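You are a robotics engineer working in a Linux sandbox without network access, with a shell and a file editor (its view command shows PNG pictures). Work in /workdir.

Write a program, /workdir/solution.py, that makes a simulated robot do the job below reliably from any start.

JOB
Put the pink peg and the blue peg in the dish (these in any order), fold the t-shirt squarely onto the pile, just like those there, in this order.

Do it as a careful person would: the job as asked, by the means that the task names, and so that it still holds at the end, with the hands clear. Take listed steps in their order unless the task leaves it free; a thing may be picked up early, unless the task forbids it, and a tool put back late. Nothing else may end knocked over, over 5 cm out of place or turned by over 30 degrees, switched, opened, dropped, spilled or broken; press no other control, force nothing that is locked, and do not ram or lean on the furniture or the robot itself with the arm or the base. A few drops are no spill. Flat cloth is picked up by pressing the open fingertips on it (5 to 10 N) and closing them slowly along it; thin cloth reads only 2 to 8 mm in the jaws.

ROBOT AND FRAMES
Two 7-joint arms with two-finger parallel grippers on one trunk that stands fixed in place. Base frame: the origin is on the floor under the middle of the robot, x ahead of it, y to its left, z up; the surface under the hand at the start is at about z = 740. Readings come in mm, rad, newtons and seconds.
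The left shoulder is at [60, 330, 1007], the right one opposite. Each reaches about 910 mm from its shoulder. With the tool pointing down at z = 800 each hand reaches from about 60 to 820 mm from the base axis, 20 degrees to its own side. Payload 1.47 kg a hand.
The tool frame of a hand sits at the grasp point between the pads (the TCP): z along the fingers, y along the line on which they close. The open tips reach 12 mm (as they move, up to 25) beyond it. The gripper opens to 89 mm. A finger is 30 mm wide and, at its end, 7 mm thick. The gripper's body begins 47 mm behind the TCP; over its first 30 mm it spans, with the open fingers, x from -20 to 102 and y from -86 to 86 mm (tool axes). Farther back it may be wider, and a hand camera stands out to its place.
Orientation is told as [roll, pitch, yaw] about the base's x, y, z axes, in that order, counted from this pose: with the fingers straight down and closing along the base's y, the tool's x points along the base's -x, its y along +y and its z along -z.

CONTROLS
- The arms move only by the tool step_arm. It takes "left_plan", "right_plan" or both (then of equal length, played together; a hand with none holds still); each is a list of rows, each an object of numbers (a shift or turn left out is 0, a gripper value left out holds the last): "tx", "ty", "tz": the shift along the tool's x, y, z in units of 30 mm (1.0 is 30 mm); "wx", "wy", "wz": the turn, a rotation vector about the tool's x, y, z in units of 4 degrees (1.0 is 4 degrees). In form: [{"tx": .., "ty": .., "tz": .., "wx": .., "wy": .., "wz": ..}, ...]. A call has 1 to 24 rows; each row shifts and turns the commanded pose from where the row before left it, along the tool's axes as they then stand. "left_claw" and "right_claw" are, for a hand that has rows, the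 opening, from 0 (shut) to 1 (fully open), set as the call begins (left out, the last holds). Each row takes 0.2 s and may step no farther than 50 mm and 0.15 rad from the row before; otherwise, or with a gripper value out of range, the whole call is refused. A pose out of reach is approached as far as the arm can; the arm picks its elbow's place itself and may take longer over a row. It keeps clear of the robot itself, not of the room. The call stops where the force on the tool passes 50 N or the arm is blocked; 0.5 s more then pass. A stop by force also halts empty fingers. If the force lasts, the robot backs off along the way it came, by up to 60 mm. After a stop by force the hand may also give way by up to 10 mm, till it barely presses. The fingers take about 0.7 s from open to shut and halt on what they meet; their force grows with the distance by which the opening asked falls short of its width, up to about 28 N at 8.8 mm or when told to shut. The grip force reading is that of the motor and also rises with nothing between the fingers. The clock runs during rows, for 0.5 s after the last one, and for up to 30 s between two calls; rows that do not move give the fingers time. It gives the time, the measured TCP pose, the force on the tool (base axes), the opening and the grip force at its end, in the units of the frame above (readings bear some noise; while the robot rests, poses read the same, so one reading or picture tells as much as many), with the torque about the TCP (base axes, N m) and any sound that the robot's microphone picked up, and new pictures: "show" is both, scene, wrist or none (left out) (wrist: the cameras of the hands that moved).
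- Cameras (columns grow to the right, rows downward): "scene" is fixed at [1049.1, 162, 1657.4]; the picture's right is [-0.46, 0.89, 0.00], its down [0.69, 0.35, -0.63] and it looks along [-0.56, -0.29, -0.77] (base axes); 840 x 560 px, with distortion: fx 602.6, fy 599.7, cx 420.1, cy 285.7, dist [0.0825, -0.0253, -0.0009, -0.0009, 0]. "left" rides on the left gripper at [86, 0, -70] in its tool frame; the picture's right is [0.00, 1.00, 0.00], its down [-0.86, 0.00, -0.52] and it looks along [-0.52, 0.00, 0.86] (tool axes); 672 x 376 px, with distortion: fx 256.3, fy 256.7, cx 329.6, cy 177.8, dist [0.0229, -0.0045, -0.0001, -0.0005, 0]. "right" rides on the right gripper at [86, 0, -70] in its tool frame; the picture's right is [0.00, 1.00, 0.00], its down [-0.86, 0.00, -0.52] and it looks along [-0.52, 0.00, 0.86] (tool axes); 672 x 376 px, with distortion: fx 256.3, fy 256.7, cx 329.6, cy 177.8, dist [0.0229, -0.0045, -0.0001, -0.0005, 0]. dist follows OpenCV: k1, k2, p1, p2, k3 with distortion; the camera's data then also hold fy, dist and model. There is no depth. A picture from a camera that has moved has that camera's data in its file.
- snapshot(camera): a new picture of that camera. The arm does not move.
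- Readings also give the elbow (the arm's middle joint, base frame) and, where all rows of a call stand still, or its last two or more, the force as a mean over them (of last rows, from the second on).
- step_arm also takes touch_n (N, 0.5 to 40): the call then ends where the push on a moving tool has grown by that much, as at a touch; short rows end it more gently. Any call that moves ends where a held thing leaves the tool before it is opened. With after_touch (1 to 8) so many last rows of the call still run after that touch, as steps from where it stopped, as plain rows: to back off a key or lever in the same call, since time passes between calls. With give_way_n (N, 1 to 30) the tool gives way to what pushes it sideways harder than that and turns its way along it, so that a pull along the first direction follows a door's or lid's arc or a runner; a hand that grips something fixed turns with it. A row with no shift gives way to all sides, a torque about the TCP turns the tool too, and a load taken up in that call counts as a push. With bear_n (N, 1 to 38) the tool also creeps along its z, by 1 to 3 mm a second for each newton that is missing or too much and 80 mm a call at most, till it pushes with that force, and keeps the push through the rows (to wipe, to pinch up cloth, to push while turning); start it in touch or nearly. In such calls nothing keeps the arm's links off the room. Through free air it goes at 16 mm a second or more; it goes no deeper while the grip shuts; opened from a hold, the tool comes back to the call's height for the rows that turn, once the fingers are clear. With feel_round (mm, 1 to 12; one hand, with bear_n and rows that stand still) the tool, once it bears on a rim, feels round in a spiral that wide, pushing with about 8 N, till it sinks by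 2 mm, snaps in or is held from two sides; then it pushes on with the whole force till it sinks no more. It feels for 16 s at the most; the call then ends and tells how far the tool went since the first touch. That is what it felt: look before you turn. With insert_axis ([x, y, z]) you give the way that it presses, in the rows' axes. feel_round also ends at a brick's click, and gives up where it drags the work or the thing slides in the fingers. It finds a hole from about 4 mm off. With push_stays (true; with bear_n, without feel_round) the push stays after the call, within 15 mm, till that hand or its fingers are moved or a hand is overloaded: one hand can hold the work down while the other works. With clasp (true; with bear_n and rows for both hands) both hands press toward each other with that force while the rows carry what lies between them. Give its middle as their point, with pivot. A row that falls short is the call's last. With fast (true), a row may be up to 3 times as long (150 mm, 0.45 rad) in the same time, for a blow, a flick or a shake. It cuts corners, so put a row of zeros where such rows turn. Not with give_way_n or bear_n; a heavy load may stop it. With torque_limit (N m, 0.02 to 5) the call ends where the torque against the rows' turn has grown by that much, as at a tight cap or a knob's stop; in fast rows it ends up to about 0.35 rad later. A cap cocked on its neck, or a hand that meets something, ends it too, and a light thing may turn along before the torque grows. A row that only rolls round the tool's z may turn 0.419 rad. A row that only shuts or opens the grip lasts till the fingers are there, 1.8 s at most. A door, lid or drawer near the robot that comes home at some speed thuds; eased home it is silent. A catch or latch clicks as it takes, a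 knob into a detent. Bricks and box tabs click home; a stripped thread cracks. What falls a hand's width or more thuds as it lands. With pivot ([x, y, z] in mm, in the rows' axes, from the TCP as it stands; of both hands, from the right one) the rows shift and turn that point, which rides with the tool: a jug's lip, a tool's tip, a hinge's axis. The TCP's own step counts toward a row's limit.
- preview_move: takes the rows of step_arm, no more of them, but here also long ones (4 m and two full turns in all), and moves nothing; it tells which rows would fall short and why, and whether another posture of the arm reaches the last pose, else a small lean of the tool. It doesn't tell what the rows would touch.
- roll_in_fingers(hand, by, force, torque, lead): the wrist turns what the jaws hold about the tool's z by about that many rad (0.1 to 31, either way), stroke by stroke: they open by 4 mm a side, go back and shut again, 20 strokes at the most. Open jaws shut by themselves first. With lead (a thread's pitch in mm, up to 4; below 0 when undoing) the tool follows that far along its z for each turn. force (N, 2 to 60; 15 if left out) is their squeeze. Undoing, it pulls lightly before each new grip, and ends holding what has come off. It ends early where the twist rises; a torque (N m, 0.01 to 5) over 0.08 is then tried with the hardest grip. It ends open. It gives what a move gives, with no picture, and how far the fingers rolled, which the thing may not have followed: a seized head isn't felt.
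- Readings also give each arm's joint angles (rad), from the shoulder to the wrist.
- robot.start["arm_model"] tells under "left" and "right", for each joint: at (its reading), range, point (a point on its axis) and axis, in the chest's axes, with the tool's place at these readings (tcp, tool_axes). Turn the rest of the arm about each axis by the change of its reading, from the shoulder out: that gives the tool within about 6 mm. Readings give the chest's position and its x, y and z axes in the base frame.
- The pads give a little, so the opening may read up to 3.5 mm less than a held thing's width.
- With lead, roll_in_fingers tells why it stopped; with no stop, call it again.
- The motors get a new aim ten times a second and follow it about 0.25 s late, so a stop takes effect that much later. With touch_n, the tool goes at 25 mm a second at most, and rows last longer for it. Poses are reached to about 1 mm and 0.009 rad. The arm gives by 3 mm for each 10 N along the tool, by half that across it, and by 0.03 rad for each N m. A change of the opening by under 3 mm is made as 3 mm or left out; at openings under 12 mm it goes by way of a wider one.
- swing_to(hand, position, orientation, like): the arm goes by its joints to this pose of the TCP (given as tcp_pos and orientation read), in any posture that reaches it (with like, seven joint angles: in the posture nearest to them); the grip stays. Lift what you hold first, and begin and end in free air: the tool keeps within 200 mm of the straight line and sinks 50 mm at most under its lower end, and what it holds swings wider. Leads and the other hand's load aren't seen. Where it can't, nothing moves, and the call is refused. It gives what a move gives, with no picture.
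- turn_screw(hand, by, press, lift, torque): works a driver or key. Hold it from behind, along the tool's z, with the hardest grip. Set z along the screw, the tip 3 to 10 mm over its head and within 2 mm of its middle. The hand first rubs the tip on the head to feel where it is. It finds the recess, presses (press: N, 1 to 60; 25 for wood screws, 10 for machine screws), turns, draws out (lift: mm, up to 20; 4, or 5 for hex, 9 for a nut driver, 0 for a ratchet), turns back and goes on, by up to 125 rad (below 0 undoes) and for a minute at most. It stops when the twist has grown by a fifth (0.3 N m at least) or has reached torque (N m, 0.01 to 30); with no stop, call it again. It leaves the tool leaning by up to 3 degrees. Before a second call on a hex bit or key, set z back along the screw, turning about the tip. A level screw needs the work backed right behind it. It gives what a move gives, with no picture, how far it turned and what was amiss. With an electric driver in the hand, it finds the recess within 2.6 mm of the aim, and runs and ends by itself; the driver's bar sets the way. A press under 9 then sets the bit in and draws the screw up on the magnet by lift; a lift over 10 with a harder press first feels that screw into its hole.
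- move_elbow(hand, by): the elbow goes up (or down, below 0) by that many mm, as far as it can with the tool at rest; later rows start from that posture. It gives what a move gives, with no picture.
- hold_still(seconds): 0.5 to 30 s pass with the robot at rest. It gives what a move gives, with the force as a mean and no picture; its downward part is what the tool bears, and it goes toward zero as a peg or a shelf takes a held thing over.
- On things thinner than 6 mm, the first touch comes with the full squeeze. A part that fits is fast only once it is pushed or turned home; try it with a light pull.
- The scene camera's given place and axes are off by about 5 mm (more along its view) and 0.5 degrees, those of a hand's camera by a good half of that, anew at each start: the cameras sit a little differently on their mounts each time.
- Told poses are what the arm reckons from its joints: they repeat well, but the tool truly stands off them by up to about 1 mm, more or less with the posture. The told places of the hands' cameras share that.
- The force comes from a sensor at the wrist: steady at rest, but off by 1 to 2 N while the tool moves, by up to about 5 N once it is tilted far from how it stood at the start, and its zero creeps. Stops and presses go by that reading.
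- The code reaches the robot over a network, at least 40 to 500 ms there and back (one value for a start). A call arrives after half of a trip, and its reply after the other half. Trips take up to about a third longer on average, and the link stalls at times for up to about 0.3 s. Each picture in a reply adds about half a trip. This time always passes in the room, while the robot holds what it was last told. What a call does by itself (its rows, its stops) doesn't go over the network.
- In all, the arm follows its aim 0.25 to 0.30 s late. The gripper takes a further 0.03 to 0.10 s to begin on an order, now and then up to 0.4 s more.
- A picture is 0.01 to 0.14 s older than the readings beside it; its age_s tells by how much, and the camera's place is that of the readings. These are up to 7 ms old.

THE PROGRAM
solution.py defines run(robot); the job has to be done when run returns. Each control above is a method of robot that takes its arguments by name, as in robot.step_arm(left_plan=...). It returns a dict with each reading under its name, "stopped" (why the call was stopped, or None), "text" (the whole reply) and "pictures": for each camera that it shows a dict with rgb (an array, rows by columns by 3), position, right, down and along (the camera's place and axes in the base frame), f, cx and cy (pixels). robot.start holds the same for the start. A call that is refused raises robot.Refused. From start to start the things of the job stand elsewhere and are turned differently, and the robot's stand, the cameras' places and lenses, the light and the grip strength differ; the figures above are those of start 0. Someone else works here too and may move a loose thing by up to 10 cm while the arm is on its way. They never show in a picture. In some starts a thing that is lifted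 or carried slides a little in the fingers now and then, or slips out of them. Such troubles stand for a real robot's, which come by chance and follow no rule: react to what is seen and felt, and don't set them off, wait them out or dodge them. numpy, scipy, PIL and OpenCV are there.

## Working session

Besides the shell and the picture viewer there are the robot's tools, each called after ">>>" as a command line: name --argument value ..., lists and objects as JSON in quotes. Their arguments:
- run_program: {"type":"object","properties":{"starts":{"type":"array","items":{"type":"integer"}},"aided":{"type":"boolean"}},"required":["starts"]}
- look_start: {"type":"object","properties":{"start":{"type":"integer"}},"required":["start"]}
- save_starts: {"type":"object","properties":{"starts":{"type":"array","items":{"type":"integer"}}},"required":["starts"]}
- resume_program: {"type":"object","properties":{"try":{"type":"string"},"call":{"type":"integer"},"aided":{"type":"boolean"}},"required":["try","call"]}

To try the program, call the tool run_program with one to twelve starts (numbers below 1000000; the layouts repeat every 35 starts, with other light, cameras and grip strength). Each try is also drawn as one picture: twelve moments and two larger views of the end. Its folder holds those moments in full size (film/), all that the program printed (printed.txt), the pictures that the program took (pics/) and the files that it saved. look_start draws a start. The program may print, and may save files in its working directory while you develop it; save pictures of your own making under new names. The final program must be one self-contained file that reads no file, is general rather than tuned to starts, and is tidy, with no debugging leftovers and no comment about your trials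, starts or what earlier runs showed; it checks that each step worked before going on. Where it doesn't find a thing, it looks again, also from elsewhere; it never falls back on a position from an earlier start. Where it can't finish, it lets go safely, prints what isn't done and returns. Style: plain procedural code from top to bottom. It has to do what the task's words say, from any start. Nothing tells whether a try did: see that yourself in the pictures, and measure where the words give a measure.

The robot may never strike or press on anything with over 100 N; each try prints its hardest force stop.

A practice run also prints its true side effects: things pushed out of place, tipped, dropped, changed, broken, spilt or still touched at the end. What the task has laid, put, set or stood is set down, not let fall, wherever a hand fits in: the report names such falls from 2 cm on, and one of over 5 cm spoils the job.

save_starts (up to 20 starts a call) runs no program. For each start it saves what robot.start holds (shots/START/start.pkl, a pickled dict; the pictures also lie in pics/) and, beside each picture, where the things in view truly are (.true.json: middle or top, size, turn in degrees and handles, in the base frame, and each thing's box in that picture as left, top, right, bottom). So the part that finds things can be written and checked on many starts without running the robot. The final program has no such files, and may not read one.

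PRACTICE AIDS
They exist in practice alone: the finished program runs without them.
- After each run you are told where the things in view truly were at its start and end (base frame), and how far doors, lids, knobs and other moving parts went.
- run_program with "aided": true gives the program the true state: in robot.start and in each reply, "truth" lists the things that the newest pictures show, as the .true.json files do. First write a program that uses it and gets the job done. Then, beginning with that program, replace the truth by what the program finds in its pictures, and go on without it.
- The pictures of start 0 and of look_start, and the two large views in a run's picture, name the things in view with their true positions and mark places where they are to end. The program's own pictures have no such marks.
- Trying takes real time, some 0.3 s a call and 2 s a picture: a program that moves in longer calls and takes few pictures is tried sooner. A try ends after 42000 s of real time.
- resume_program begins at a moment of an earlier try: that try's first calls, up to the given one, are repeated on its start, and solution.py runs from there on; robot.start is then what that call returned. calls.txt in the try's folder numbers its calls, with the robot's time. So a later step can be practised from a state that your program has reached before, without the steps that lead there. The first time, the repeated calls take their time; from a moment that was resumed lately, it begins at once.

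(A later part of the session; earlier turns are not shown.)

View /workdir/viz/a.jpg

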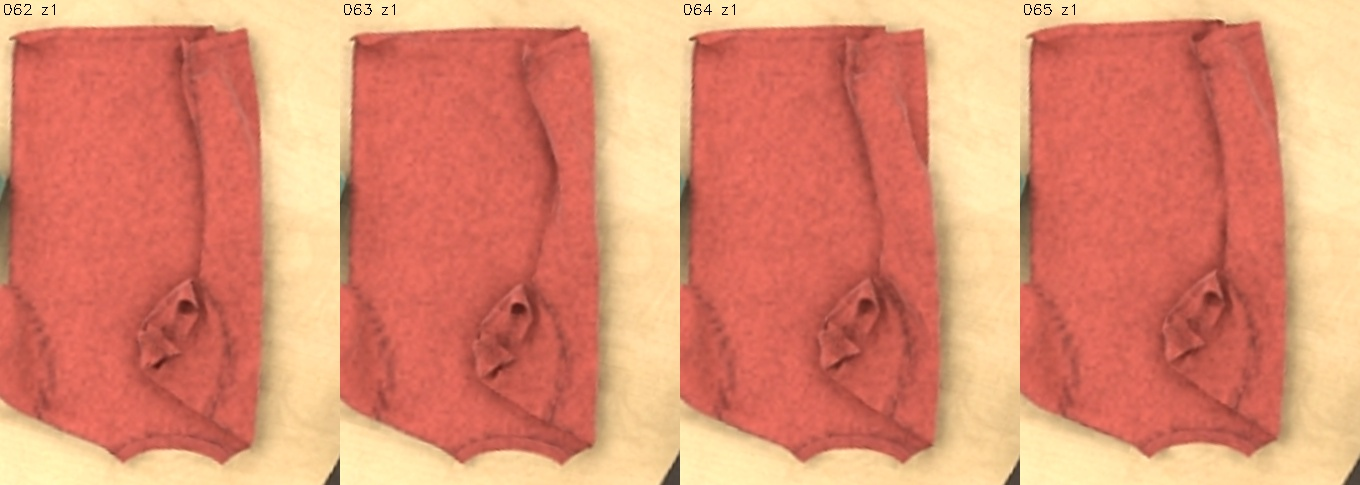

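```bash
cd /workdir && ls && cat src/e_shirt.py
```

```text
__pycache__
build.sh
dev
final.sh
log.txt
mk.sh
pics
queue.txt
runs
shots
solution.py
src
start0
viz
# ---------------------------------------------------------------- spreading the shirt

def reach_to(hand, xy):
    return length(np.asarray(xy)[:2] - SHOULDER[hand][:2])


def draw_sleeve_over(outline, sleeve, dish):
    """Draws the left sleeve out of the heap, to where the left hand reaches it. Gives the shirt's new place."""
    hand = "left" if reach_to("left", sleeve) < 660 else "right"
    xy, pointing = corner_grip(hand, outline, sleeve, INSET)
    goal = np.array([570, min(max(-30, xy[1] + 230), dish["outline"][:, 1].min() - 110)])
    if pinch({hand: (xy, pointing)}, 36):
        carry({hand: [[*(xy + [0, 30]), TABLE + 100], [max(xy[0], 620), (xy[1] + goal[1]) / 2, TABLE + 110],
                      [*(goal + [10, -60]), TABLE + 50], [*goal, TABLE + 8]]})
    let_go([hand], (0, 15), opening=40)
    return goal - [-40, 160]


def draw_taut(frame, half):
    """Moves the hands apart till the cloth pulls at them. Gives half their distance then."""
    across = np.append(unit(frame[1] + 90), 0)
    tension = lambda: (force_on("right") - force_on("left")) @ across / 2
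    slack = tension()
    while holds_cloth(BOTH) and half < 270 and tension() < slack + 1.0:
        stride = 15 if tension() < slack + 0.35 and half < 210 else 7
        move({hand: pose_of(hand) + [*(side * stride * across), 0, 0, 0] for hand, side in OUTWARD.items()})
        half += stride
    note("HALF", half)  #dev
    return half - 6


def spread_by_sleeves(frame, outline):
    """Hangs the shirt from its sleeves and lays it down toward the robot, so that its hem lies open."""
    grips = {hand: corner_grip(hand, outline, sleeve, inset)
             for hand, sleeve, inset in zip(BOTH, far_corners(outline), (INSET, INSET + 4))}
    if pinch(grips, 36):
        frame = place_in(frame, 0, -10), frame[1]
        left, right = (tips_of(hand)[:2] for hand in BOTH)
        half, middle = min(length(left - right) / 2, 185), (left + right) / 2
        legs = [side_routes((middle, bearing(left - right) - 90), [(0, half, TABLE + 170)]),
                side_routes(((middle + place_in(frame, 150, 0)) / 2, frame[1]), [(0, half, TABLE + 400)]),
                side_routes(frame, [(150, 185, TABLE + 410)])]
        carry({hand: [leg[hand][0] for leg in legs] for hand in BOTH}, side_headings(frame))
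        half = draw_taut(frame, 185)
        laying = [(along, half, TABLE + height) for along, height in ((290, 370), (240, 290), (-25, 80), (-100, 12))]
        carry(side_routes(frame, laying), side_headings(frame))
    let_go(BOTH, opening=40)


def see_hem(frame, outline):
    """A frame at the middle of the hem if that lies open at the far end, else None."""
    for turn in (0, 25, -25):
        left, right = (outermost(outline, frame[1] + turn + 45 * side) for side in (1, -1))
        hem = (left + right) / 2, bearing(left - right) - 90
        points = seen_from(hem, outline)
        edge = spans(points, 0, np.linspace(-130, 130, 14))[:, 1]
        widths = np.ptp(spans(points, 1, [-30, -60, -90]), axis=1)
        note("HEM", hem[0], hem[1], length(left - right), np.ptp(edge), widths)  #dev
        if (270 < length(left - right) < 350 and np.ptp(edge) < 30 and (np.abs(widths - 315) < 40).all()
                and points[:, 0].min() < -245):
            return hem
    return None


def spread_by_hem(frame, outline, hem):
    """Hangs the shirt from its hem and lays it down away from the robot."""
    half = np.ptp(spans(seen_from(hem, outline), 1, [-20])) / 2 - 20
    edges = spans(seen_from(hem, outline), 0, [half, -half])[:, 1]
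    grips, headings = {}, side_headings(frame)
    for (hand, side), edge in zip(OUTWARD.items(), edges):
        nearest = place_in(frame, -240, side * half) - SHOULDER[hand][:2]
        if side * (headings[hand] - bearing(nearest)) > 175:
            headings[hand] -= 180 * side
        grips[hand] = place_in(hem, edge - 10, side * half), headings[hand] + hem[1] - frame[1]
    if pinch(grips, 40):
        body = -np.median(spans(seen_from(hem, outline), 0, np.linspace(-70, 70, 9))[:, 0])
        legs = lambda frame, stations: side_routes(frame, [(along, half + 2, TABLE + up) for along, up in stations])
        if body > 340:
            carry(legs(hem, [(-110, 150), (-300, 360), (-380, 450)]))
        else:
            carry(legs(hem, [(-110, 150), (40 - body, body - 35), (10 - body, body), (30 - body, 450)]))
        carry(legs(frame, [(-240, 450), (-228, 405), (140, 45), (200, 10)]), headings)
    let_go(BOTH, 20 * unit(frame[1]))


def flat_frame(frame, outline):
    """The shirt's own frame if it lies spread out, its origin midway between collar and hem; else None."""
    frame = see_hem(frame, outline)
    if frame is None:
        return None
    frame = centred(frame, outline, -220, -25)
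    collar, hem = ends_of(frame, outline)
    widths = np.ptp(spans(seen_from(frame, outline), 1, np.linspace(hem - 220, hem - 25, 8)), axis=1)
    note("FLAT", frame[0], frame[1], hem - collar, widths)  #dev
    if hem - collar < 395 or np.abs(widths - 320).max() > 25:
        return None
    return place_in(frame, (collar + hem) / 2, 0), frame[1]


def collar_frame(frame, outline):
    """The frame turned onto the collar's middle, or None unless both tips of the collar stand out from the outline."""
    points = seen_from(frame, outline)
    halves = [points[np.abs(points[:, 1] - 50 * side) < 35] for side in (1, -1)]
    tips = np.array([half[half[:, 0] < half[:, 0].min() + 2].mean(axis=0) for half in halves])
    middle = tips.mean(axis=0)
    note("NECK", *tips, spans(points, 0, middle[1:])[0, 0])  #dev
    if not 70 < np.ptp(tips[:, 1]) < 120 or spans(points, 0, middle[1:])[0, 0] < tips[:, 0].max() + 3:
        return None
    return shifted(frame, [middle[0], -middle[0]], [0.7 * middle[1], 0])


def spread_shirt(pile, dish):
    """Gives the frame and the outline of the shirt once it lies flat, or None."""
    by_sleeves, by_hem = choose_frames(pile, dish)
    frame, hint = by_hem, (700, pile["middle"][1] - 80)
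    now["tag"] = "heap"  #dev
    for attempt in range(7):
        outline = find_shirt(hint)
        if outline is None:
            return None
        flat, hem = flat_frame(frame, outline), see_hem(frame, outline)
        if flat is not None and (collar_frame(flat, outline) or attempt >= 4):
            return collar_frame(flat, outline) or flat, outline
        if hem is not None:
            frame, hint = by_hem, by_hem[0]
            spread_by_hem(frame, outline, hem)
            now["tag"] = "flat"  #dev
        elif reach_to("left", far_corners(outline)[0]) > 720 or length(np.subtract(*far_corners(outline))) < 290:
            hint = draw_sleeve_over(outline, far_corners(outline)[0], dish)
            now["tag"] = "drag"  #dev
        else:
            frame, hint = by_sleeves, by_sleeves[0]
            spread_by_sleeves(frame, outline)
            now["tag"] = "F"  #dev
    return None


# ---------------------------------------------------------------- folding

def crease_seen(hand, frame, side):
    """How far out the hand's camera sees the crease beside the chest, or None."""
    cloth = patches(picture(hand), "red", TABLE + 8, 5000)
    dump("held", frame[0])  #dev
    if not cloth:
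        return None
    edge = side_edge(frame, np.vstack([part["outline"] for part in cloth]), side, np.arange(-160, -30, 10))
    edge = edge[(edge > 65) & (edge < 135)]
    note("HELD", side, edge.astype(int))  #dev
    return np.median(edge) if len(edge) > 4 else None


def fold_in(frame, side, grip, goal, opening, rest, crease=None):
    """Pinches the shirt's side at `grip` (along, across) and turns it over onto `goal`.

    With `crease`, the hand looks just before it lands and draws on till the crease lies that far out.
    """
    grip, goal = (place_in(frame, along, side * across) for along, across in (grip, goal))
    inward = -side * unit(frame[1] + 90)
    hand = min(BOTH, key=lambda hand: max(reach_to(hand, grip), reach_to(hand, goal) - 70, 690) - side * OUTWARD[hand])
    done = pinch({hand: (grip, frame[1])}, opening, thick=25)
    if done:
        route = gable(hand, goal, rest)
        if crease:
            carry({hand: route[:-1]}, step=35)
            route, seen = route[-1:], crease_seen(hand, frame, side)
            if seen is not None:
                route[0, :2] += np.clip(2 * (seen - 5 - crease), -10, 45) * inward
        carry({hand: route}, step=35)
        done = holds_cloth([hand])
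    let_go([hand], 8 * inward, 30)
    return done


def side_grip(frame, outline, side, alongs, inset, things):
    """The outermost place (along, across) inside that side's edge where the fingers are clear of the things."""
    edge = np.convolve(side_edge(frame, outline, side, alongs), np.ones(5) / 5, "valid")
    places = [(along, out - inset - extra) for along, out in zip(alongs[2:], edge) for extra in range(0, 60, 4)]
    room = lambda place: min(gap_to(thing, place_in(frame, place[0], side * place[1])) for thing in things)
    return np.array(max(places, key=lambda place: place[1] + 3 * min(0, room(place) - 45)))


def fold_side(frame, outline, side, things):
    """Folds a side onto the back, the sleeve and then the hem's corner. Gives the new frame and outline, or None."""
    collar, hem = ends_of(frame, outline)
    by_sleeve, by_hem = np.arange(collar + 80, collar + 165, 4), np.arange(hem - 90, hem - 8, 4)
    stations, misses = np.linspace(-30, 180, 15), 0
    for _ in range(5):
        inset, opening = (8, 24) if misses == 0 else (12, 34)
        if side_edge(frame, outline, side, by_sleeve).max() > 125:
            grip = side_grip(frame, outline, side, by_sleeve, inset, things)
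            goal = grip[0], 2 * (CREASE + 5 - 3 * side) - grip[1] + opening / 2
            done = fold_in(frame, side, grip, goal, opening, 20, CREASE)
            now["tag"] = "side" + "rl"[side > 0] + "2"  #dev
        elif side_edge(frame, outline, side, by_hem).max() > 112:
            grip = side_grip(frame, outline, side, by_hem, inset - 3, things)
            at_corner = grip[0] < hem - 30 or grip[1] > 122
            goal = hem - 18, 2 * HEM_CREASE - (BODY_HALF - 25 if at_corner else grip[1]) + opening / 2
            done = fold_in(frame, side, grip, goal, opening, 11)
            now["tag"] = "side" + "rl"[side > 0] + "3"  #dev
        else:
            return frame, outline
        misses = 0 if done else misses + 1
        before, outline = outline, find_shirt(frame[0])
        if outline is None:
            break
        moved = side_edge(frame, outline, -side, stations) - side_edge(frame, before, -side, stations)
        frame = shifted(frame, stations, -side * moved)
        note("SIDE", side, now["tag"][-1], done, grip, frame[0], frame[1], *[side_edge(frame, outline, s, np.linspace(-180, 180, 7)).astype(int) for s in (1, -1)], true("red t-shirt").get("top_z"))  #dev
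    return None


def turn_hem_over(frame, outline, inset):
    """Turns the hem's half of the strip over toward the collar, its middle onto the chest's middle line."""
    collar, hem = ends_of(frame, outline)
    right, left = np.median(spans(seen_from(frame, outline), 1, [hem - 15, hem - 25, hem - 35]), axis=0)
    half = np.clip((left - right) / 2 - 20, 58, 70)
    places = [(left + right) / 2 + side * half for side in (1, -1)]
    edges = spans(seen_from(frame, outline), 0, places)[:, 1] - inset
    note("STRIP", frame[0], frame[1], collar, hem, left, right, edges)  #dev
    if pinch({hand: (place_in(frame, edge, across), frame[1] + 90 * OUTWARD[hand])
              for hand, edge, across in zip(BOTH, edges, places)}, thick=25):
        carry({hand: gable(hand, place_in(frame, 2 * (collar + FOLD_AT) - edge, OUTWARD[hand] * half), 15)
               for hand, edge in zip(BOTH, edges)}, step=35)
    let_go(BOTH, -20 * unit(frame[1]), rise=30)


def fold_in_half(frame, outline):
    """Folds the strip into a packet. Gives its frame and outline, or None."""
    for inset in (10, 18, 26):
        collar = ends_of(frame, outline)[0]
        frame = centred(frame, outline, collar + 50, collar + FOLD_AT)
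        turn_hem_over(frame, outline, inset)
        now["tag"] = "fold"  #dev
        outline = find_shirt(place_in(frame, -80, 0))
        if outline is None:
            return None
        if np.ptp(ends_of(frame, outline)) < 270:
            return frame, outline
    return None


# ---------------------------------------------------------------- onto the pile

def find_pile(hint):
    pile = search(see_pile, hint)
    return pile and (see_pile(look(pile["middle"], 400)) or pile)


def pile_frame(hint):
    """The pile's frame, or None; `along` runs away from the robot, toward the collars."""
    pile = find_pile(hint)
    return pile and (pile["middle"], wrap(2 * pile["axis"]) / 2)


def laying_routes(frame, size, half=GRIP_HALF):
    """Routes that lower a hanging packet onto the frame's far end and lay it down toward the robot."""
    return side_routes(frame, [(along - size / 2, half, PILE_TOP + height) for along, height in
                               ((size + 25, 245), (size + 25, 200), (size - 29, 165), (74, 50), (24, 20))])


def left_laying_poses(frame):
    """The left hand's poses along its laying route."""
    return [tips_at("left", point[:2], point[2], frame[1] + 90) for point in laying_routes(frame, 216)["left"]]


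def shortfall(frame):
    """How far to the left of the frame the packet would have to lie for the left hand to lay it there."""
    for aside in range(0, 200, 5):
        if all(overreach("left", pose) <= 0 for pose in left_laying_poses((place_in(frame, 0, aside), frame[1]))):
            break
    return aside


def push(hand, route, heading, slant, opening):
    """Comes down at the route's first point and pushes the fingertips along it, slanted that way."""
    way = unit(bearing(np.subtract(route[-1], route[0])))
    fingers = tool_axes(heading, slant * way)[:, 2] * tip_reach(opening)
    poses = [make_pose(hand, point - fingers, heading, slant * way) for point in route]
    park(OTHER[hand])
    if approach(hand, poses[0]) and move({hand: raised(poses[0], 35)}, opening=opening):
        move({hand: poses}, step=8, touch_n=15)
        move({hand: [pose_of(hand) + [*(-back * way), up, 0, 0, 0] for back, up in ((30, 4), (45, 130))]}, step=30)


def slide_pile(frame, by):
    """Slides the pile that far to the left along the table, with both fingertips against its lowest shirt."""
    side = -np.sign(by)
    touch = side * (PILE_WIDTH / 2 + 10)
    route = [[*place_in(frame, 0, across), TABLE + 10] for across in (touch + 35 * side, touch + by)]
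    push("right", route, frame[1] + 90 * side, 20, FULL_OPENING)


def lay_on_pile(frame, outline, goal, opening, least):
    """Lifts the packet by its fold and lays it at the goal toward the robot, its collar up.

    False, with the packet left on the table, unless both jaws hold at least `least` mm of it.
    The more the left hand has to lean to reach the goal, the farther out and the more slanted it grips.
    """
    near, far = ends_of(frame, outline)
    frame = centred(frame, outline, near + 45, far - 35)
    slant = max(length(pose[4:]) for pose in left_laying_poses(goal))
    aside, toe = np.interp(slant, [35, 65], [0, 6]), np.interp(slant, [30, 50], [TOE, 20])
    frame, goal = ((place_in(each, 0, aside), each[1]) for each in (frame, goal))
    half, points = GRIP_HALF + aside, seen_from(frame, outline)
    edges = spans(points, 0, [half, -half])[:, 1]
    size = edges.mean() - points[:, 0].min()
    note("PACKET", frame[0], frame[1], size, np.ptp(spans(points, 1, np.linspace(near + 40, far - 15, 5)), axis=1), "PILE", *goal, true("folded yellow t-shirt").get("centre"), true("folded yellow t-shirt").get("yaw"), "slant", slant)  #dev
    grips = {hand: (place_in(frame, edge + 10 - opening / 2, side * half), frame[1] + 90 * side)
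             for (hand, side), edge in zip(OUTWARD.items(), edges)}
    held = pinch(grips, opening, thick=45, toes={"left": toe, "right": TOE}) and holds_cloth(BOTH, least)
    toes = {"left": toe + TOE_IN, "right": TOE + TOE_IN}
    lifting = [(edges.mean() - back, half, TABLE + up) for back, up in ((12, 15), (30, 70), (60, 160), (100, 302))]
    if held:
        carry(side_routes(frame, lifting[1:2]), toes=toes, step=35)
        held = holds_cloth(BOTH)
        carry(side_routes(frame, lifting[2:] if held else lifting[:1]), toes=toes, step=35)
    if held:
        laying = laying_routes(goal, size, half)
        carry({hand: route[:1] for hand, route in laying.items()}, side_headings(goal), toes, step=30)
        cv2.imwrite("y_hang.png", call("snapshot", camera="scene")["pictures"]["scene"]["rgb"][..., ::-1])  #dev
        carry({hand: route[1:] for hand, route in laying.items()}, side_headings(goal), toes, step=30)
    let_go(BOTH, -20 * unit(goal[1]) * held, 44)
    return held


def see_packet(frame):
    """The shirt as it lies on the pile, or None."""
    packet = see_shirt(look(frame[0], 400), PILE_TOP + 10)  #dev
    dump("pile", frame[0])  #dev
    if packet: points = seen_from(frame, packet["outline"]); note("END", points.min(axis=0), points.max(axis=0), *spans(points, 1, np.linspace(-80, 60, 8)).T.astype(int), true("red t-shirt").get("top_z"), true("folded yellow t-shirt").get("centre"), true("folded yellow t-shirt").get("yaw"))  #dev
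    return packet  #dev
    return see_shirt(look(frame[0], 400), PILE_TOP + 10)


def worst_bulge(frame, outline):
    """What stands out most from the lines between fold and shoulders: how far, and where (along, across) on them."""
    points, bulges = seen_from(frame, outline), []
    for side in (1, -1):
        alongs = points[side * points[:, 1] > 30, 0]
        stations = np.linspace(alongs.min() + 15, alongs.max() - 26, 40)
        edge = side_edge(frame, outline, side, stations)
        line = np.linspace(np.median(edge[:5]), edge[-1], len(edge))
        peak = stations[edge - line > (edge - line).max() - 4]
        along = max(peak.mean(), peak.max() - 8)
        bulges.append(((edge - line).max(), np.array([along, side * np.interp(along, stations, line)])))
    note("BULGE", *bulges[0], *bulges[1])  #dev
    return max(bulges, key=lambda bulge: bulge[0])


def tuck_in(frame, place, bulge):
    """Scoops up what hangs over the pile's rim beside that place and pushes it in under the chest."""
    side, line, rim = np.sign(place[1]), abs(place[1]), max(PILE_WIDTH / 2, abs(place[1]))
    route = [[*place_in(frame, place[0], side * across), PILE_TOP + up]
             for across, up in ((max(line + bulge, rim) + 35, -12), (rim + 8, -12), (rim + 2, 6), (line - 12, 6))]
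    push(nearer_hand(place_in(frame, place[0], side * (line + 130))), route, frame[1], 25, 0)


def tidy_packet(frame):
    """Tucks in what sticks out at the packet's sides, each place once. True if it then lies squarely on the pile."""
    tucked = []
    while True:
        packet = see_packet(frame)
        if packet is None:
            return False
        points = seen_from(frame, packet["outline"])
        misfit = np.abs(np.array([-points.min(axis=0), points.max(axis=0)]) - [PILE_LENGTH / 2, PILE_WIDTH / 2]).max()
        if misfit > 45:
            return False
        bulge, place = worst_bulge(frame, packet["outline"])
        if bulge < 13 or len(tucked) == 4 or any(length(place - earlier) < 20 for earlier in tucked):
            return bulge < 15 and misfit < 25
        tucked.append(place)
        tuck_in(frame, place, bulge)


def slide_back(frame, home):
    """True once the pile, with the packet on it, stands at `home` again."""
    for slides_left in (3, 2, 1, 0):
        astray = seen_from(frame, home[0])[1]
        if astray > -20 or not slides_left:
            return astray > -40
        slide_pile(frame, astray)
        packet = see_packet((place_in(frame, 0, astray), frame[1]))
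        if packet is None:
            return False
        frame = packet["middle"], frame[1]


def put_on_pile(frame, outline, hint):
    """Gives None when done, else the step that failed. A pile out of the left hand's reach is slid nearer and back."""
    home = goal = pile_frame(hint)
    for _ in range(2):
        if goal and shortfall(goal) > 15:
            room = seen_from(goal, outline)[:, 1].min() - PILE_WIDTH / 2 - 30
            by = np.clip(room, shortfall(goal) + 10, shortfall(goal) + 60)
            slide_pile(goal, by)
            goal = pile_frame(place_in(goal, 0, by))
    if goal is None:
        return "finding the pile"
    for opening, least in PACKET_GRIPS:
        if outline is None or lay_on_pile(frame, outline, goal, opening, least):
            break
        outline = find_shirt(place_in(frame, -80, 0))
    neat, back = tidy_packet(goal), slide_back(goal, home)
    if not neat:
        return "laying it squarely on the pile"
    return None if back else "sliding the pile back to its place"


def fold_shirt_onto_pile():
    """Gives None when done, else the step that failed."""
    dish, pile = search(see_dish, now["dish"]), find_pile((480, -400))
    if pile is None or dish is None:
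        return "finding the pile and the dish"
    shirt = spread_shirt(pile, dish)
    if shirt is None:
        return "spreading it"
    for side in (-1, 1):
        shirt = fold_side(*shirt, side, (pile, dish))
        if shirt is None:
            return "folding its sides in"
    shirt = fold_in_half(*shirt)
    if shirt is None:
        return "folding it in half"
    return put_on_pile(*shirt, pile["middle"])


def put_pegs_in_dish():
    """Gives the colours of the pegs that are not in the dish. The first is checked again once the second is in."""
    asides = {"pink": 13.5, "blue": -13.5}
    done = {colour: put_peg_in_dish(colour, asides[colour]) for colour in ("pink", "blue", "pink")}
    return [colour for colour in done if not done[colour]]


def run(robot):
    now.update(robot=robot, reading=robot.start, dish=np.array([480.0, 400.0]), mat={})
    now.update(n=0, truth={t["name"]: t for t in robot.start.get("truth") or []})  #dev
    if dev_hook(robot): return  #dev
    for colour in put_pegs_in_dish():
        print(f"Not done: the {colour} peg is not in the dish.")
    failed = fold_shirt_onto_pile()
    if failed:
        print(f"Not done with the t-shirt: {failed} failed.")
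    for hand in BOTH:
        park(hand)
```

```bash
cd /workdir && cat src/z_side.py && cat queue.txt; cat mk.sh final.sh; wc src/*.py
```

```text
def shots(tag, cams=("left", "right")):
    for c in cams:
        cv2.imwrite(f"y_{tag}_{c}.png", call("snapshot", camera=c)["pictures"][c]["rgb"][..., ::-1])

def variant():
    lines = open("/workdir/queue.txt").read().strip().split("\n")
    open("/workdir/queue.txt", "w").write("\n".join(lines[1:]))
    note("VARIANT", lines[0])
    return eval("dict(%s)" % lines[0])

def top_view(frame, name, a=(250, -235), w=170):
    shot = look(frame[0])
    al, ac = np.meshgrid(np.arange(a[0], a[1], -1.), np.arange(w, -w, -1.), indexing="ij")
    xy = frame[0] + al[..., None] * unit(frame[1]) + ac[..., None] * unit(frame[1] + 90)
    cells = ((xy - CORNER) / CELL).astype("f4")
    im = cv2.remap(np.nan_to_num(flatten(shot, shot["rgb"].astype("f4"), 748)), cells[..., 0], cells[..., 1], cv2.INTER_CUBIC)
    cv2.imwrite(name, np.clip(im, 0, 255).astype("u1")[..., ::-1])
    return see_shirt(shot)["outline"]

def dev_hook(robot):
    now["tag"] = "side"
    v = variant()
    (frame, side, grip, goal, opening, rest), outline, things, collar, hem, now["mat"] = pickle.load(open("/workdir/dev/side_%d.pkl" % start_no(), "rb"))
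    edge = lambda along: side_edge(frame, outline, side, [along])[0]
    env = dict(hem=hem, edge=edge, g=grip, to=goal)
    at = lambda along, across, up: [*place_in(frame, along, side * across), TABLE + up]
    inward = -side * unit(frame[1] + 90)
    hand = min(BOTH, key=lambda hand: max(reach_to(hand, at(*grip, 0)), reach_to(hand, at(*goal, 0)) - 70, 690) - side * OUTWARD[hand])
    if "sweep" in v:
        push(hand, [at(*p) for p in eval(v["sweep"], env)], frame[1], v.get("slant", 20), 0)
        outline = top_view(frame, "z0.png")
        grip = env["g"] = side_grip(frame, outline, side, np.arange(hem - 90, hem - 8, 4), 5, things)
    if "grip" in v: grip = env["g"] = eval(v["grip"], env)
    note("GRIP", hand, np.array(grip), np.array(goal))
    if pinch({hand: (place_in(frame, grip[0], side * grip[1]), frame[1] + v.get("turn", 0))}, v.get("open", opening), thick=25):
        route = [at(*p) for p in eval(v["route"], env)] if "route" in v else gable(hand, place_in(frame, goal[0], side * goal[1]), rest)
        k = v.get("see", 0)
        if k:
            carry({hand: route[:k]}, {hand: frame[1]}, step=35); shots("a", [hand])
        carry({hand: route[k:]}, {hand: frame[1]}, step=35)
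    let_go([hand], 8 * inward, 30)
    top_view(frame, "z1.png")
    return True
#!/bin/bash
cd /workdir; ./build.sh src/a_motion.py src/b_see.py src/c_pegs.py src/d_cloth.py src/e_shirt.py ${1:-src/y_hook.py}
#!/bin/bash
cd /workdir; python - <<'PY'
import re
s='\n\n'.join(''.join(l for l in open('src/'+f) if not l.rstrip().endswith('#dev')).strip('\n')+'\n' for f in ('a_motion.py','b_see.py','c_pegs.py','d_cloth.py','e_shirt.py'))
s=re.sub(r'\n{4,}','\n\n\n',s)
open('solution.py','w').write(s)
PY
python -m py_compile solution.py && wc -l solution.py
  276  1588 12033 src/a_motion.py
  140   868  6562 src/b_see.py
  101   470  4302 src/c_pegs.py
  202  1214  9357 src/d_cloth.py
  445  2920 22357 src/e_shirt.py
    2     6    50 src/y_hook.py
   36   120  2447 src/z_dry.py
   88   229  5336 src/z_exp8.py
   43   310  2658 src/z_half.py
   76   549  4687 src/z_lay.py
    2     9   101 src/z_pegtest.py
   43   270  2422 src/z_side.py
    9    34   311 src/z_tuck.py
 1463  8587 72623 total
```

```bash
cd /workdir && cat src/d_cloth.py; cat dev/zv.py; cat src/z_half.py src/z_tuck.py
```

```text
# ---------------------------------------------------------------- handling cloth

def tips_of(hand):
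    pose = pose_of(hand)
    return pose[:3] + tool_axes(pose[3], pose[4:])[:, 2] * tip_reach(opening_of(hand))


def holds_cloth(hands, least=0.8):
    return all(opening_of(hand) > least for hand in hands)


def pinch_pose(hand, xy, heading, opening, toe, crowded):
    """The pose for a pinch, turned from the heading where that spares the hand much leaning.

    Close beside the other hand, it turns only the way that leaves room between the two.
    """
    turns = [turn for turn in range(-40, 41, 10) if not crowded or turn * OUTWARD[hand] >= 0]
    poses = {turn: tips_at(hand, xy, TABLE, heading + turn, opening, True, toe) for turn in turns}
    strain = lambda pose: max(length(pose[4:]) - 20, 0) + max(overreach(hand, pose), 0)
    return poses[min(poses, key=lambda turn: abs(turn) / 2 + strain(poses[turn]))]


def pinch(grips, opening=44.0, thick=15.0, toes=UPRIGHT):
    """Pinches the cloth; grips gives each hand's place and heading. True if every hand holds some."""
    crowded = len(grips) == 2 and length(grips["left"][0] - grips["right"][0]) < 200
    lowest = {hand: pinch_pose(hand, *grips[hand], opening, toes[hand], crowded) for hand in grips}
    for hand in BOTH:
        if hand not in grips:
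            park(hand)
    if not all(approach(hand, lowest[hand]) for hand in sorted(grips, key=lambda hand: -pose_of(hand)[2])):
        return False
    move({hand: [higher(hand, pose, thick + 45), higher(hand, pose, thick)] for hand, pose in lowest.items()},
         step=35, opening=opening)
    if now["reading"]["stopped"]:
        return False
    for hand, pose in lowest.items():
        feel_down(hand, raised(pose, -6))
    lift(grips, -2)
    set_jaws(grips, 0)
    return holds_cloth(grips)


def carry(routes, headings=None, toes=UPRIGHT, **options):
    """Takes the fingertips through the points (x, y, z) of each hand's route."""
    headings = headings or {hand: pose_of(hand)[3] for hand in routes}
    return move({hand: [tips_at(hand, point[:2], point[2], headings[hand], toe=toes[hand]) for point in route]
                 for hand, route in routes.items()}, **options)


def let_go(hands, onward=(0, 0), opening=34.0, rise=0.0):
    """Opens, strokes the pinched edge flat along `onward` and leaves upward.

    A `rise` before the stroke frees a finger that a corner of the cloth has curled round.
    """
    set_jaws(hands, opening)
    if rise:
        lift(hands, rise)
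    stroke = np.array([*onward, 3, 0, 0, 0])
    move({hand: [higher(hand, pose_of(hand) + share * stroke, by) for share, by in ((1, 0), (1.3, 40), (1.3, 115))]
          for hand in hands}, step=40)


def gable(hand, goal, rest):
    """The route that turns a pinched edge over and lays it at the goal, `rest` above the table."""
    begin = tips_of(hand)[:2]
    peak = 0.4 * length(goal - begin)
    return np.array([[*(begin + share * (goal - begin)), TABLE + rest + height * peak]
                     for share, height in ((0.1, 0.4), (0.4, 0.95), (0.6, 0.95), (0.88, 0.42), (1, 0))])


# ---------------------------------------------------------------- measuring the shirt

def place_in(frame, along, across):
    """A frame is an origin and an angle; `along` runs from the collar toward the hem, `across` to the left."""
    return frame[0] + along * unit(frame[1]) + across * unit(frame[1] + 90)


def seen_from(frame, points):
    return (np.asarray(points) - frame[0]) @ np.array([unit(frame[1]), unit(frame[1] + 90)]).T


def side_routes(frame, stations):
    """Routes for both hands from stations (along, half their distance, height)."""
    return {hand: [[*place_in(frame, along, side * half), z] for along, half, z in stations]
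            for hand, side in OUTWARD.items()}


def side_headings(frame):
    return {hand: frame[1] + 90 * side for hand, side in OUTWARD.items()}


def spans(points, axis, stations):
    """The outline's least and greatest coordinate on `axis` at each station of the other axis."""
    bands = [points[np.abs(points[:, 1 - axis] - station) < 3, axis] for station in stations]
    return np.array([(band.min(), band.max()) if len(band) else (0, 0) for band in bands])


def side_edge(frame, outline, side, stations):
    """How far out the outline reaches on that side (1 left, -1 right) at each station along the frame."""
    return side * spans(seen_from(frame, outline), 1, stations)[:, max(side, 0)]


def ends_of(frame, outline):
    """Where the outline begins along the frame, and where the middle part of its other end lies."""
    points = seen_from(frame, outline)
    return points[:, 0].min(), np.median(spans(points, 0, np.linspace(-70, 70, 9))[:, 1])


def shifted(frame, stations, offsets):
    """The frame moved onto the line that best fits the sideways offsets at these stations."""
    slope, offset = stats.theilslopes(offsets, stations, method="joint")[:2]
    return place_in(frame, 0, offset), frame[1] + np.degrees(np.arctan(slope))


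def centred(frame, outline, first, last):
    """The frame moved onto the outline's middle line between two stations along it."""
    stations = np.linspace(first, last, 15)
    for _ in range(2):
        frame = shifted(frame, stations, spans(seen_from(frame, outline), 1, stations).mean(axis=1))
    return frame


def outermost(outline, direction):
    return outline[np.argmax(outline @ unit(direction))]


def far_corners(outline):
    """The two points of the outline that lie farthest apart, the left one first."""
    hull = cv2.convexHull(outline.astype(np.float32))[:, 0]
    gaps = np.linalg.norm(hull[:, None] - hull, axis=2)
    ends = hull[list(np.unravel_index(gaps.argmax(), gaps.shape))].astype(float)
    return ends[np.argsort(-ends @ unit(110))]


def corner_grip(hand, outline, corner, inset):
    """The place just inside a corner of the outline, and a heading as nearly along the corner as the arm allows."""
    near = outline[np.linalg.norm(outline - corner, axis=1) < 35]
    pointing = bearing(corner - near.mean(axis=0))
    xy = corner - inset * unit(pointing)
    arm = bearing(xy - SHOULDER[hand][:2])
    turn = wrap(pointing - arm - 40) + 40
    if reach_to(hand, xy) > 725 and abs(turn) < 90:
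        freedom = np.interp(reach_to(hand, xy), [725, 770], [60, 25])
        turn = np.clip(turn, -freedom, freedom)
    return xy, arm + turn


def see_shirt(shot, z=TABLE + 5):
    for patch in patches(shot, "red", z, 15000):
        if not patch["cut"]:
            return patch
    return None


def find_shirt(hint):
    """The shirt's outline, or None."""
    shirt = search(see_shirt, hint)
    dump(now["tag"], hint)  #dev
    return None if shirt is None else shirt["outline"]


def gap_to(box, points):
    """The distance of points from a box-shaped thing (below 0 inside it)."""
    beyond = np.abs(seen_from((box["middle"], box["axis"]), points)) - [box["long"] / 2, box["short"] / 2]
    return np.linalg.norm(np.maximum(beyond, 0), axis=-1) + np.minimum(beyond.max(axis=-1), 0)


def choose_frame(pile, dish, room, grips):
    """Where work has most room between the other things while both hands reach it.

    `room` lists points (along, across, clearance) and `grips` points (along, across, reach) of the left half.
    """
    room = np.array([(along, side * across, need) for side in (1, -1) for along, across, need in room])
    origins = np.array([(x, y) for x in range(400, 600, 10) for y in range(-400, 700, 10)], float)
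    beyond_pile = (origins[:, 1] - pile["middle"][1]) * (dish["middle"][1] - pile["middle"][1]) <= 0
    mat = np.mean(list(now["mat"].values()) or [dish["middle"]], axis=0)
    excess = lambda values: (np.maximum(values, 0) ** 2).sum(axis=1)
    choices = []
    for angle in range(-25, 26, 5):
        axes = np.array([unit(angle), unit(angle + 90)])
        spots = origins[:, None] + room[:, :2] @ axes
        cost = 1e7 * beyond_pile + 0.1 * angle ** 2 + 0.001 * origins[:, 1] ** 2 + 0.01 * (origins[:, 0] - 450) ** 2
        cost += excess(room[:, 2] + 15 - gap_to(pile, spots)) + excess(room[:, 2] - gap_to(dish, spots))
        cost += 0.02 * excess(80 - np.linalg.norm(spots - mat, axis=2)) + excess(NEAR_LIMIT - spots[..., 0])
        for hand, side in OUTWARD.items():
            spots = origins[:, None] + (np.array(grips)[:, :2] * [1, side]) @ axes
            reach = np.linalg.norm(spots - SHOULDER[hand][:2], axis=2)
            cost += 0.3 * (excess(reach - np.array(grips)[:, 2]) + excess(200 - reach))
        choices.append((cost.min(), origins[cost.argmin()], angle))
    note("FRAME", *min(choices, key=lambda choice: choice[0]))  #dev
    return min(choices, key=lambda choice: choice[0])[1:]


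def choose_frames(pile, dish):
    """The places for laying the shirt down by its sleeves and by its hem."""
    body = [(along, across, 22) for along in range(-100, 151, 50) for across in (30, 95, 160)]
    hands = [(along, 240, 25) for along in (-135, -95, -55)] + [(150, 160, 45)]
    ends = [(-215, 60, 20), (-185, 150, 20), (-95, 235, 40), (-35, 195, 25),
            (225, 30, 22), (225, 95, 22), (215, 160, 50)]
    return (choose_frame(pile, dish, body + hands, [(150, 140, 725), (290, 230, 790), (-100, 230, 725)]),
            choose_frame(pile, dish, body + ends, [(205, 150, 735), (220, 60, 760), (-240, 140, 760)]))

# zv.py runs : z*.png and y_a*.png of resumed runs side by side
import sys,glob,cv2,numpy as np,os
T=[]
for r in sys.argv[1:]:
    d=glob.glob(f'/workdir/runs/{r}_start*')[0]
    for f in sorted(glob.glob(d+'/y_*.png'))*(os.environ.get('Y')=='1')+sorted(glob.glob(d+'/z*.png')):
        im=cv2.imread(f); H=485
        if 'y_' in f: im=im[:,130:540]
        im=cv2.resize(im,None,fx=H/im.shape[0],fy=H/im.shape[0],interpolation=cv2.INTER_CUBIC); im=np.clip(im*1.25,0,255).astype('u1')
        cv2.putText(im,r+' '+f.split('/')[-1][:-4],(2,14),0,.5,(0,0,0),1); T.append(im)
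rows=[[]]
for t in T:
    if sum(x.shape[1] for x in rows[-1])+t.shape[1]>1750: rows.append([])
    rows[-1].append(t)
W=max(sum(x.shape[1] for x in r) for r in rows)
cv2.imwrite('/workdir/viz/a.jpg',np.vstack([np.pad(np.hstack(r),((0,0),(0,W-sum(x.shape[1] for x in r)),(0,0))) for r in rows]))
def shots(tag, cams=("left", "right")):
    for c in cams:
        cv2.imwrite(f"y_{tag}_{c}.png", call("snapshot", camera=c)["pictures"][c]["rgb"][..., ::-1])

def variant():
    lines = open("/workdir/queue.txt").read().strip().split("\n")
    open("/workdir/queue.txt", "w").write("\n".join(lines[1:]))
    note("VARIANT", lines[0])
    return eval("dict(%s)" % lines[0])

def dev_hook(robot):
    now["tag"] = "strip"
    v = variant()
    shot = with_tints(dict(list(robot.start["pictures"].values())[0])); now["shot"] = shot
    outline = see_shirt(shot)["outline"]
    frame = {1392: (np.array([486.3, 74.8]), 0.8), 1389: (np.array([522.2, -29.0]), 28.2)}[start_no()]
    collar, hem = ends_of(frame, outline)
    right, left = np.median(spans(seen_from(frame, outline), 1, [hem - 15, hem - 25, hem - 35]), axis=0)
    half = np.clip((left - right) / 2 - v.get("side", 22), 58, v.get("most", 65))
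    places = [(left + right) / 2 + side * half for side in (1, -1)]
    edges = spans(seen_from(frame, outline), 0, places)[:, 1] - v.get("inset", 10)
    turns = v.get("turns", (0, 0))
    global pinch_pose
    pinch_pose = lambda hand, xy, heading, opening, toe: tips_at(hand, xy, TABLE, heading + turns[hand == "right"], opening, True, toe)
    toes = dict(zip(BOTH, v.get("toes", (0, 0))))
    if pinch({hand: (place_in(frame, edge, across), frame[1] + 90 * OUTWARD[hand])
              for hand, edge, across in zip(BOTH, edges, places)}, v.get("open", 44), thick=25, toes=toes):
        carry({hand: gable(hand, place_in(frame, 2 * (collar + FOLD_AT) - edge, OUTWARD[hand] * half), v.get("rest", 15))
               for hand, edge in zip(BOTH, edges)}, side_headings(frame) if v.get("square") else None, toes=dict(zip(BOTH, v.get("land", (0, 0)))), step=35)
    shots("a")
    set_jaws(BOTH, v.get("release", 34))
    base = {hand: pose_of(hand) for hand in BOTH}
    for k, leg in enumerate(v["path"]):
        move({hand: [base[hand] + [*(-on * unit(frame[1]) + out * OUTWARD[hand] * unit(frame[1] + 90)), up, 0, 0, 0] for on, out, up in leg] for hand in BOTH}, step=v.get("step", 40))
        if k < len(v["path"]) - 1: shots("b%d" % k)
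    now["tag"] = "fold"
    shot = look(place_in(frame, -80, 0))
    al, ac = np.meshgrid(np.arange(50, -250, -1.), np.arange(150, -150, -1.), indexing="ij")
    xy = frame[0] + al[..., None] * unit(frame[1]) + ac[..., None] * unit(frame[1] + 90)
    cells = ((xy - CORNER) / CELL).astype("f4")
    im = cv2.remap(np.nan_to_num(flatten(shot, shot["rgb"].astype("f4"), 755)), cells[..., 0], cells[..., 1], cv2.INTER_CUBIC)
    cv2.imwrite("z.png", np.clip(im, 0, 255).astype("u1")[..., ::-1])
    return True
def dev_hook(robot):
    if start_no() == 1239:
        packet = see_packet((np.array([346.0, -470]), -13.0))
        goal = packet["middle"] + 5 * unit(-103) + 3 * unit(-13), -13.0
    else:
        goal = np.array([431.0, 8]), 30.0
    print(tidy_packet(goal))
    park("right"); park("left")
    return True
```

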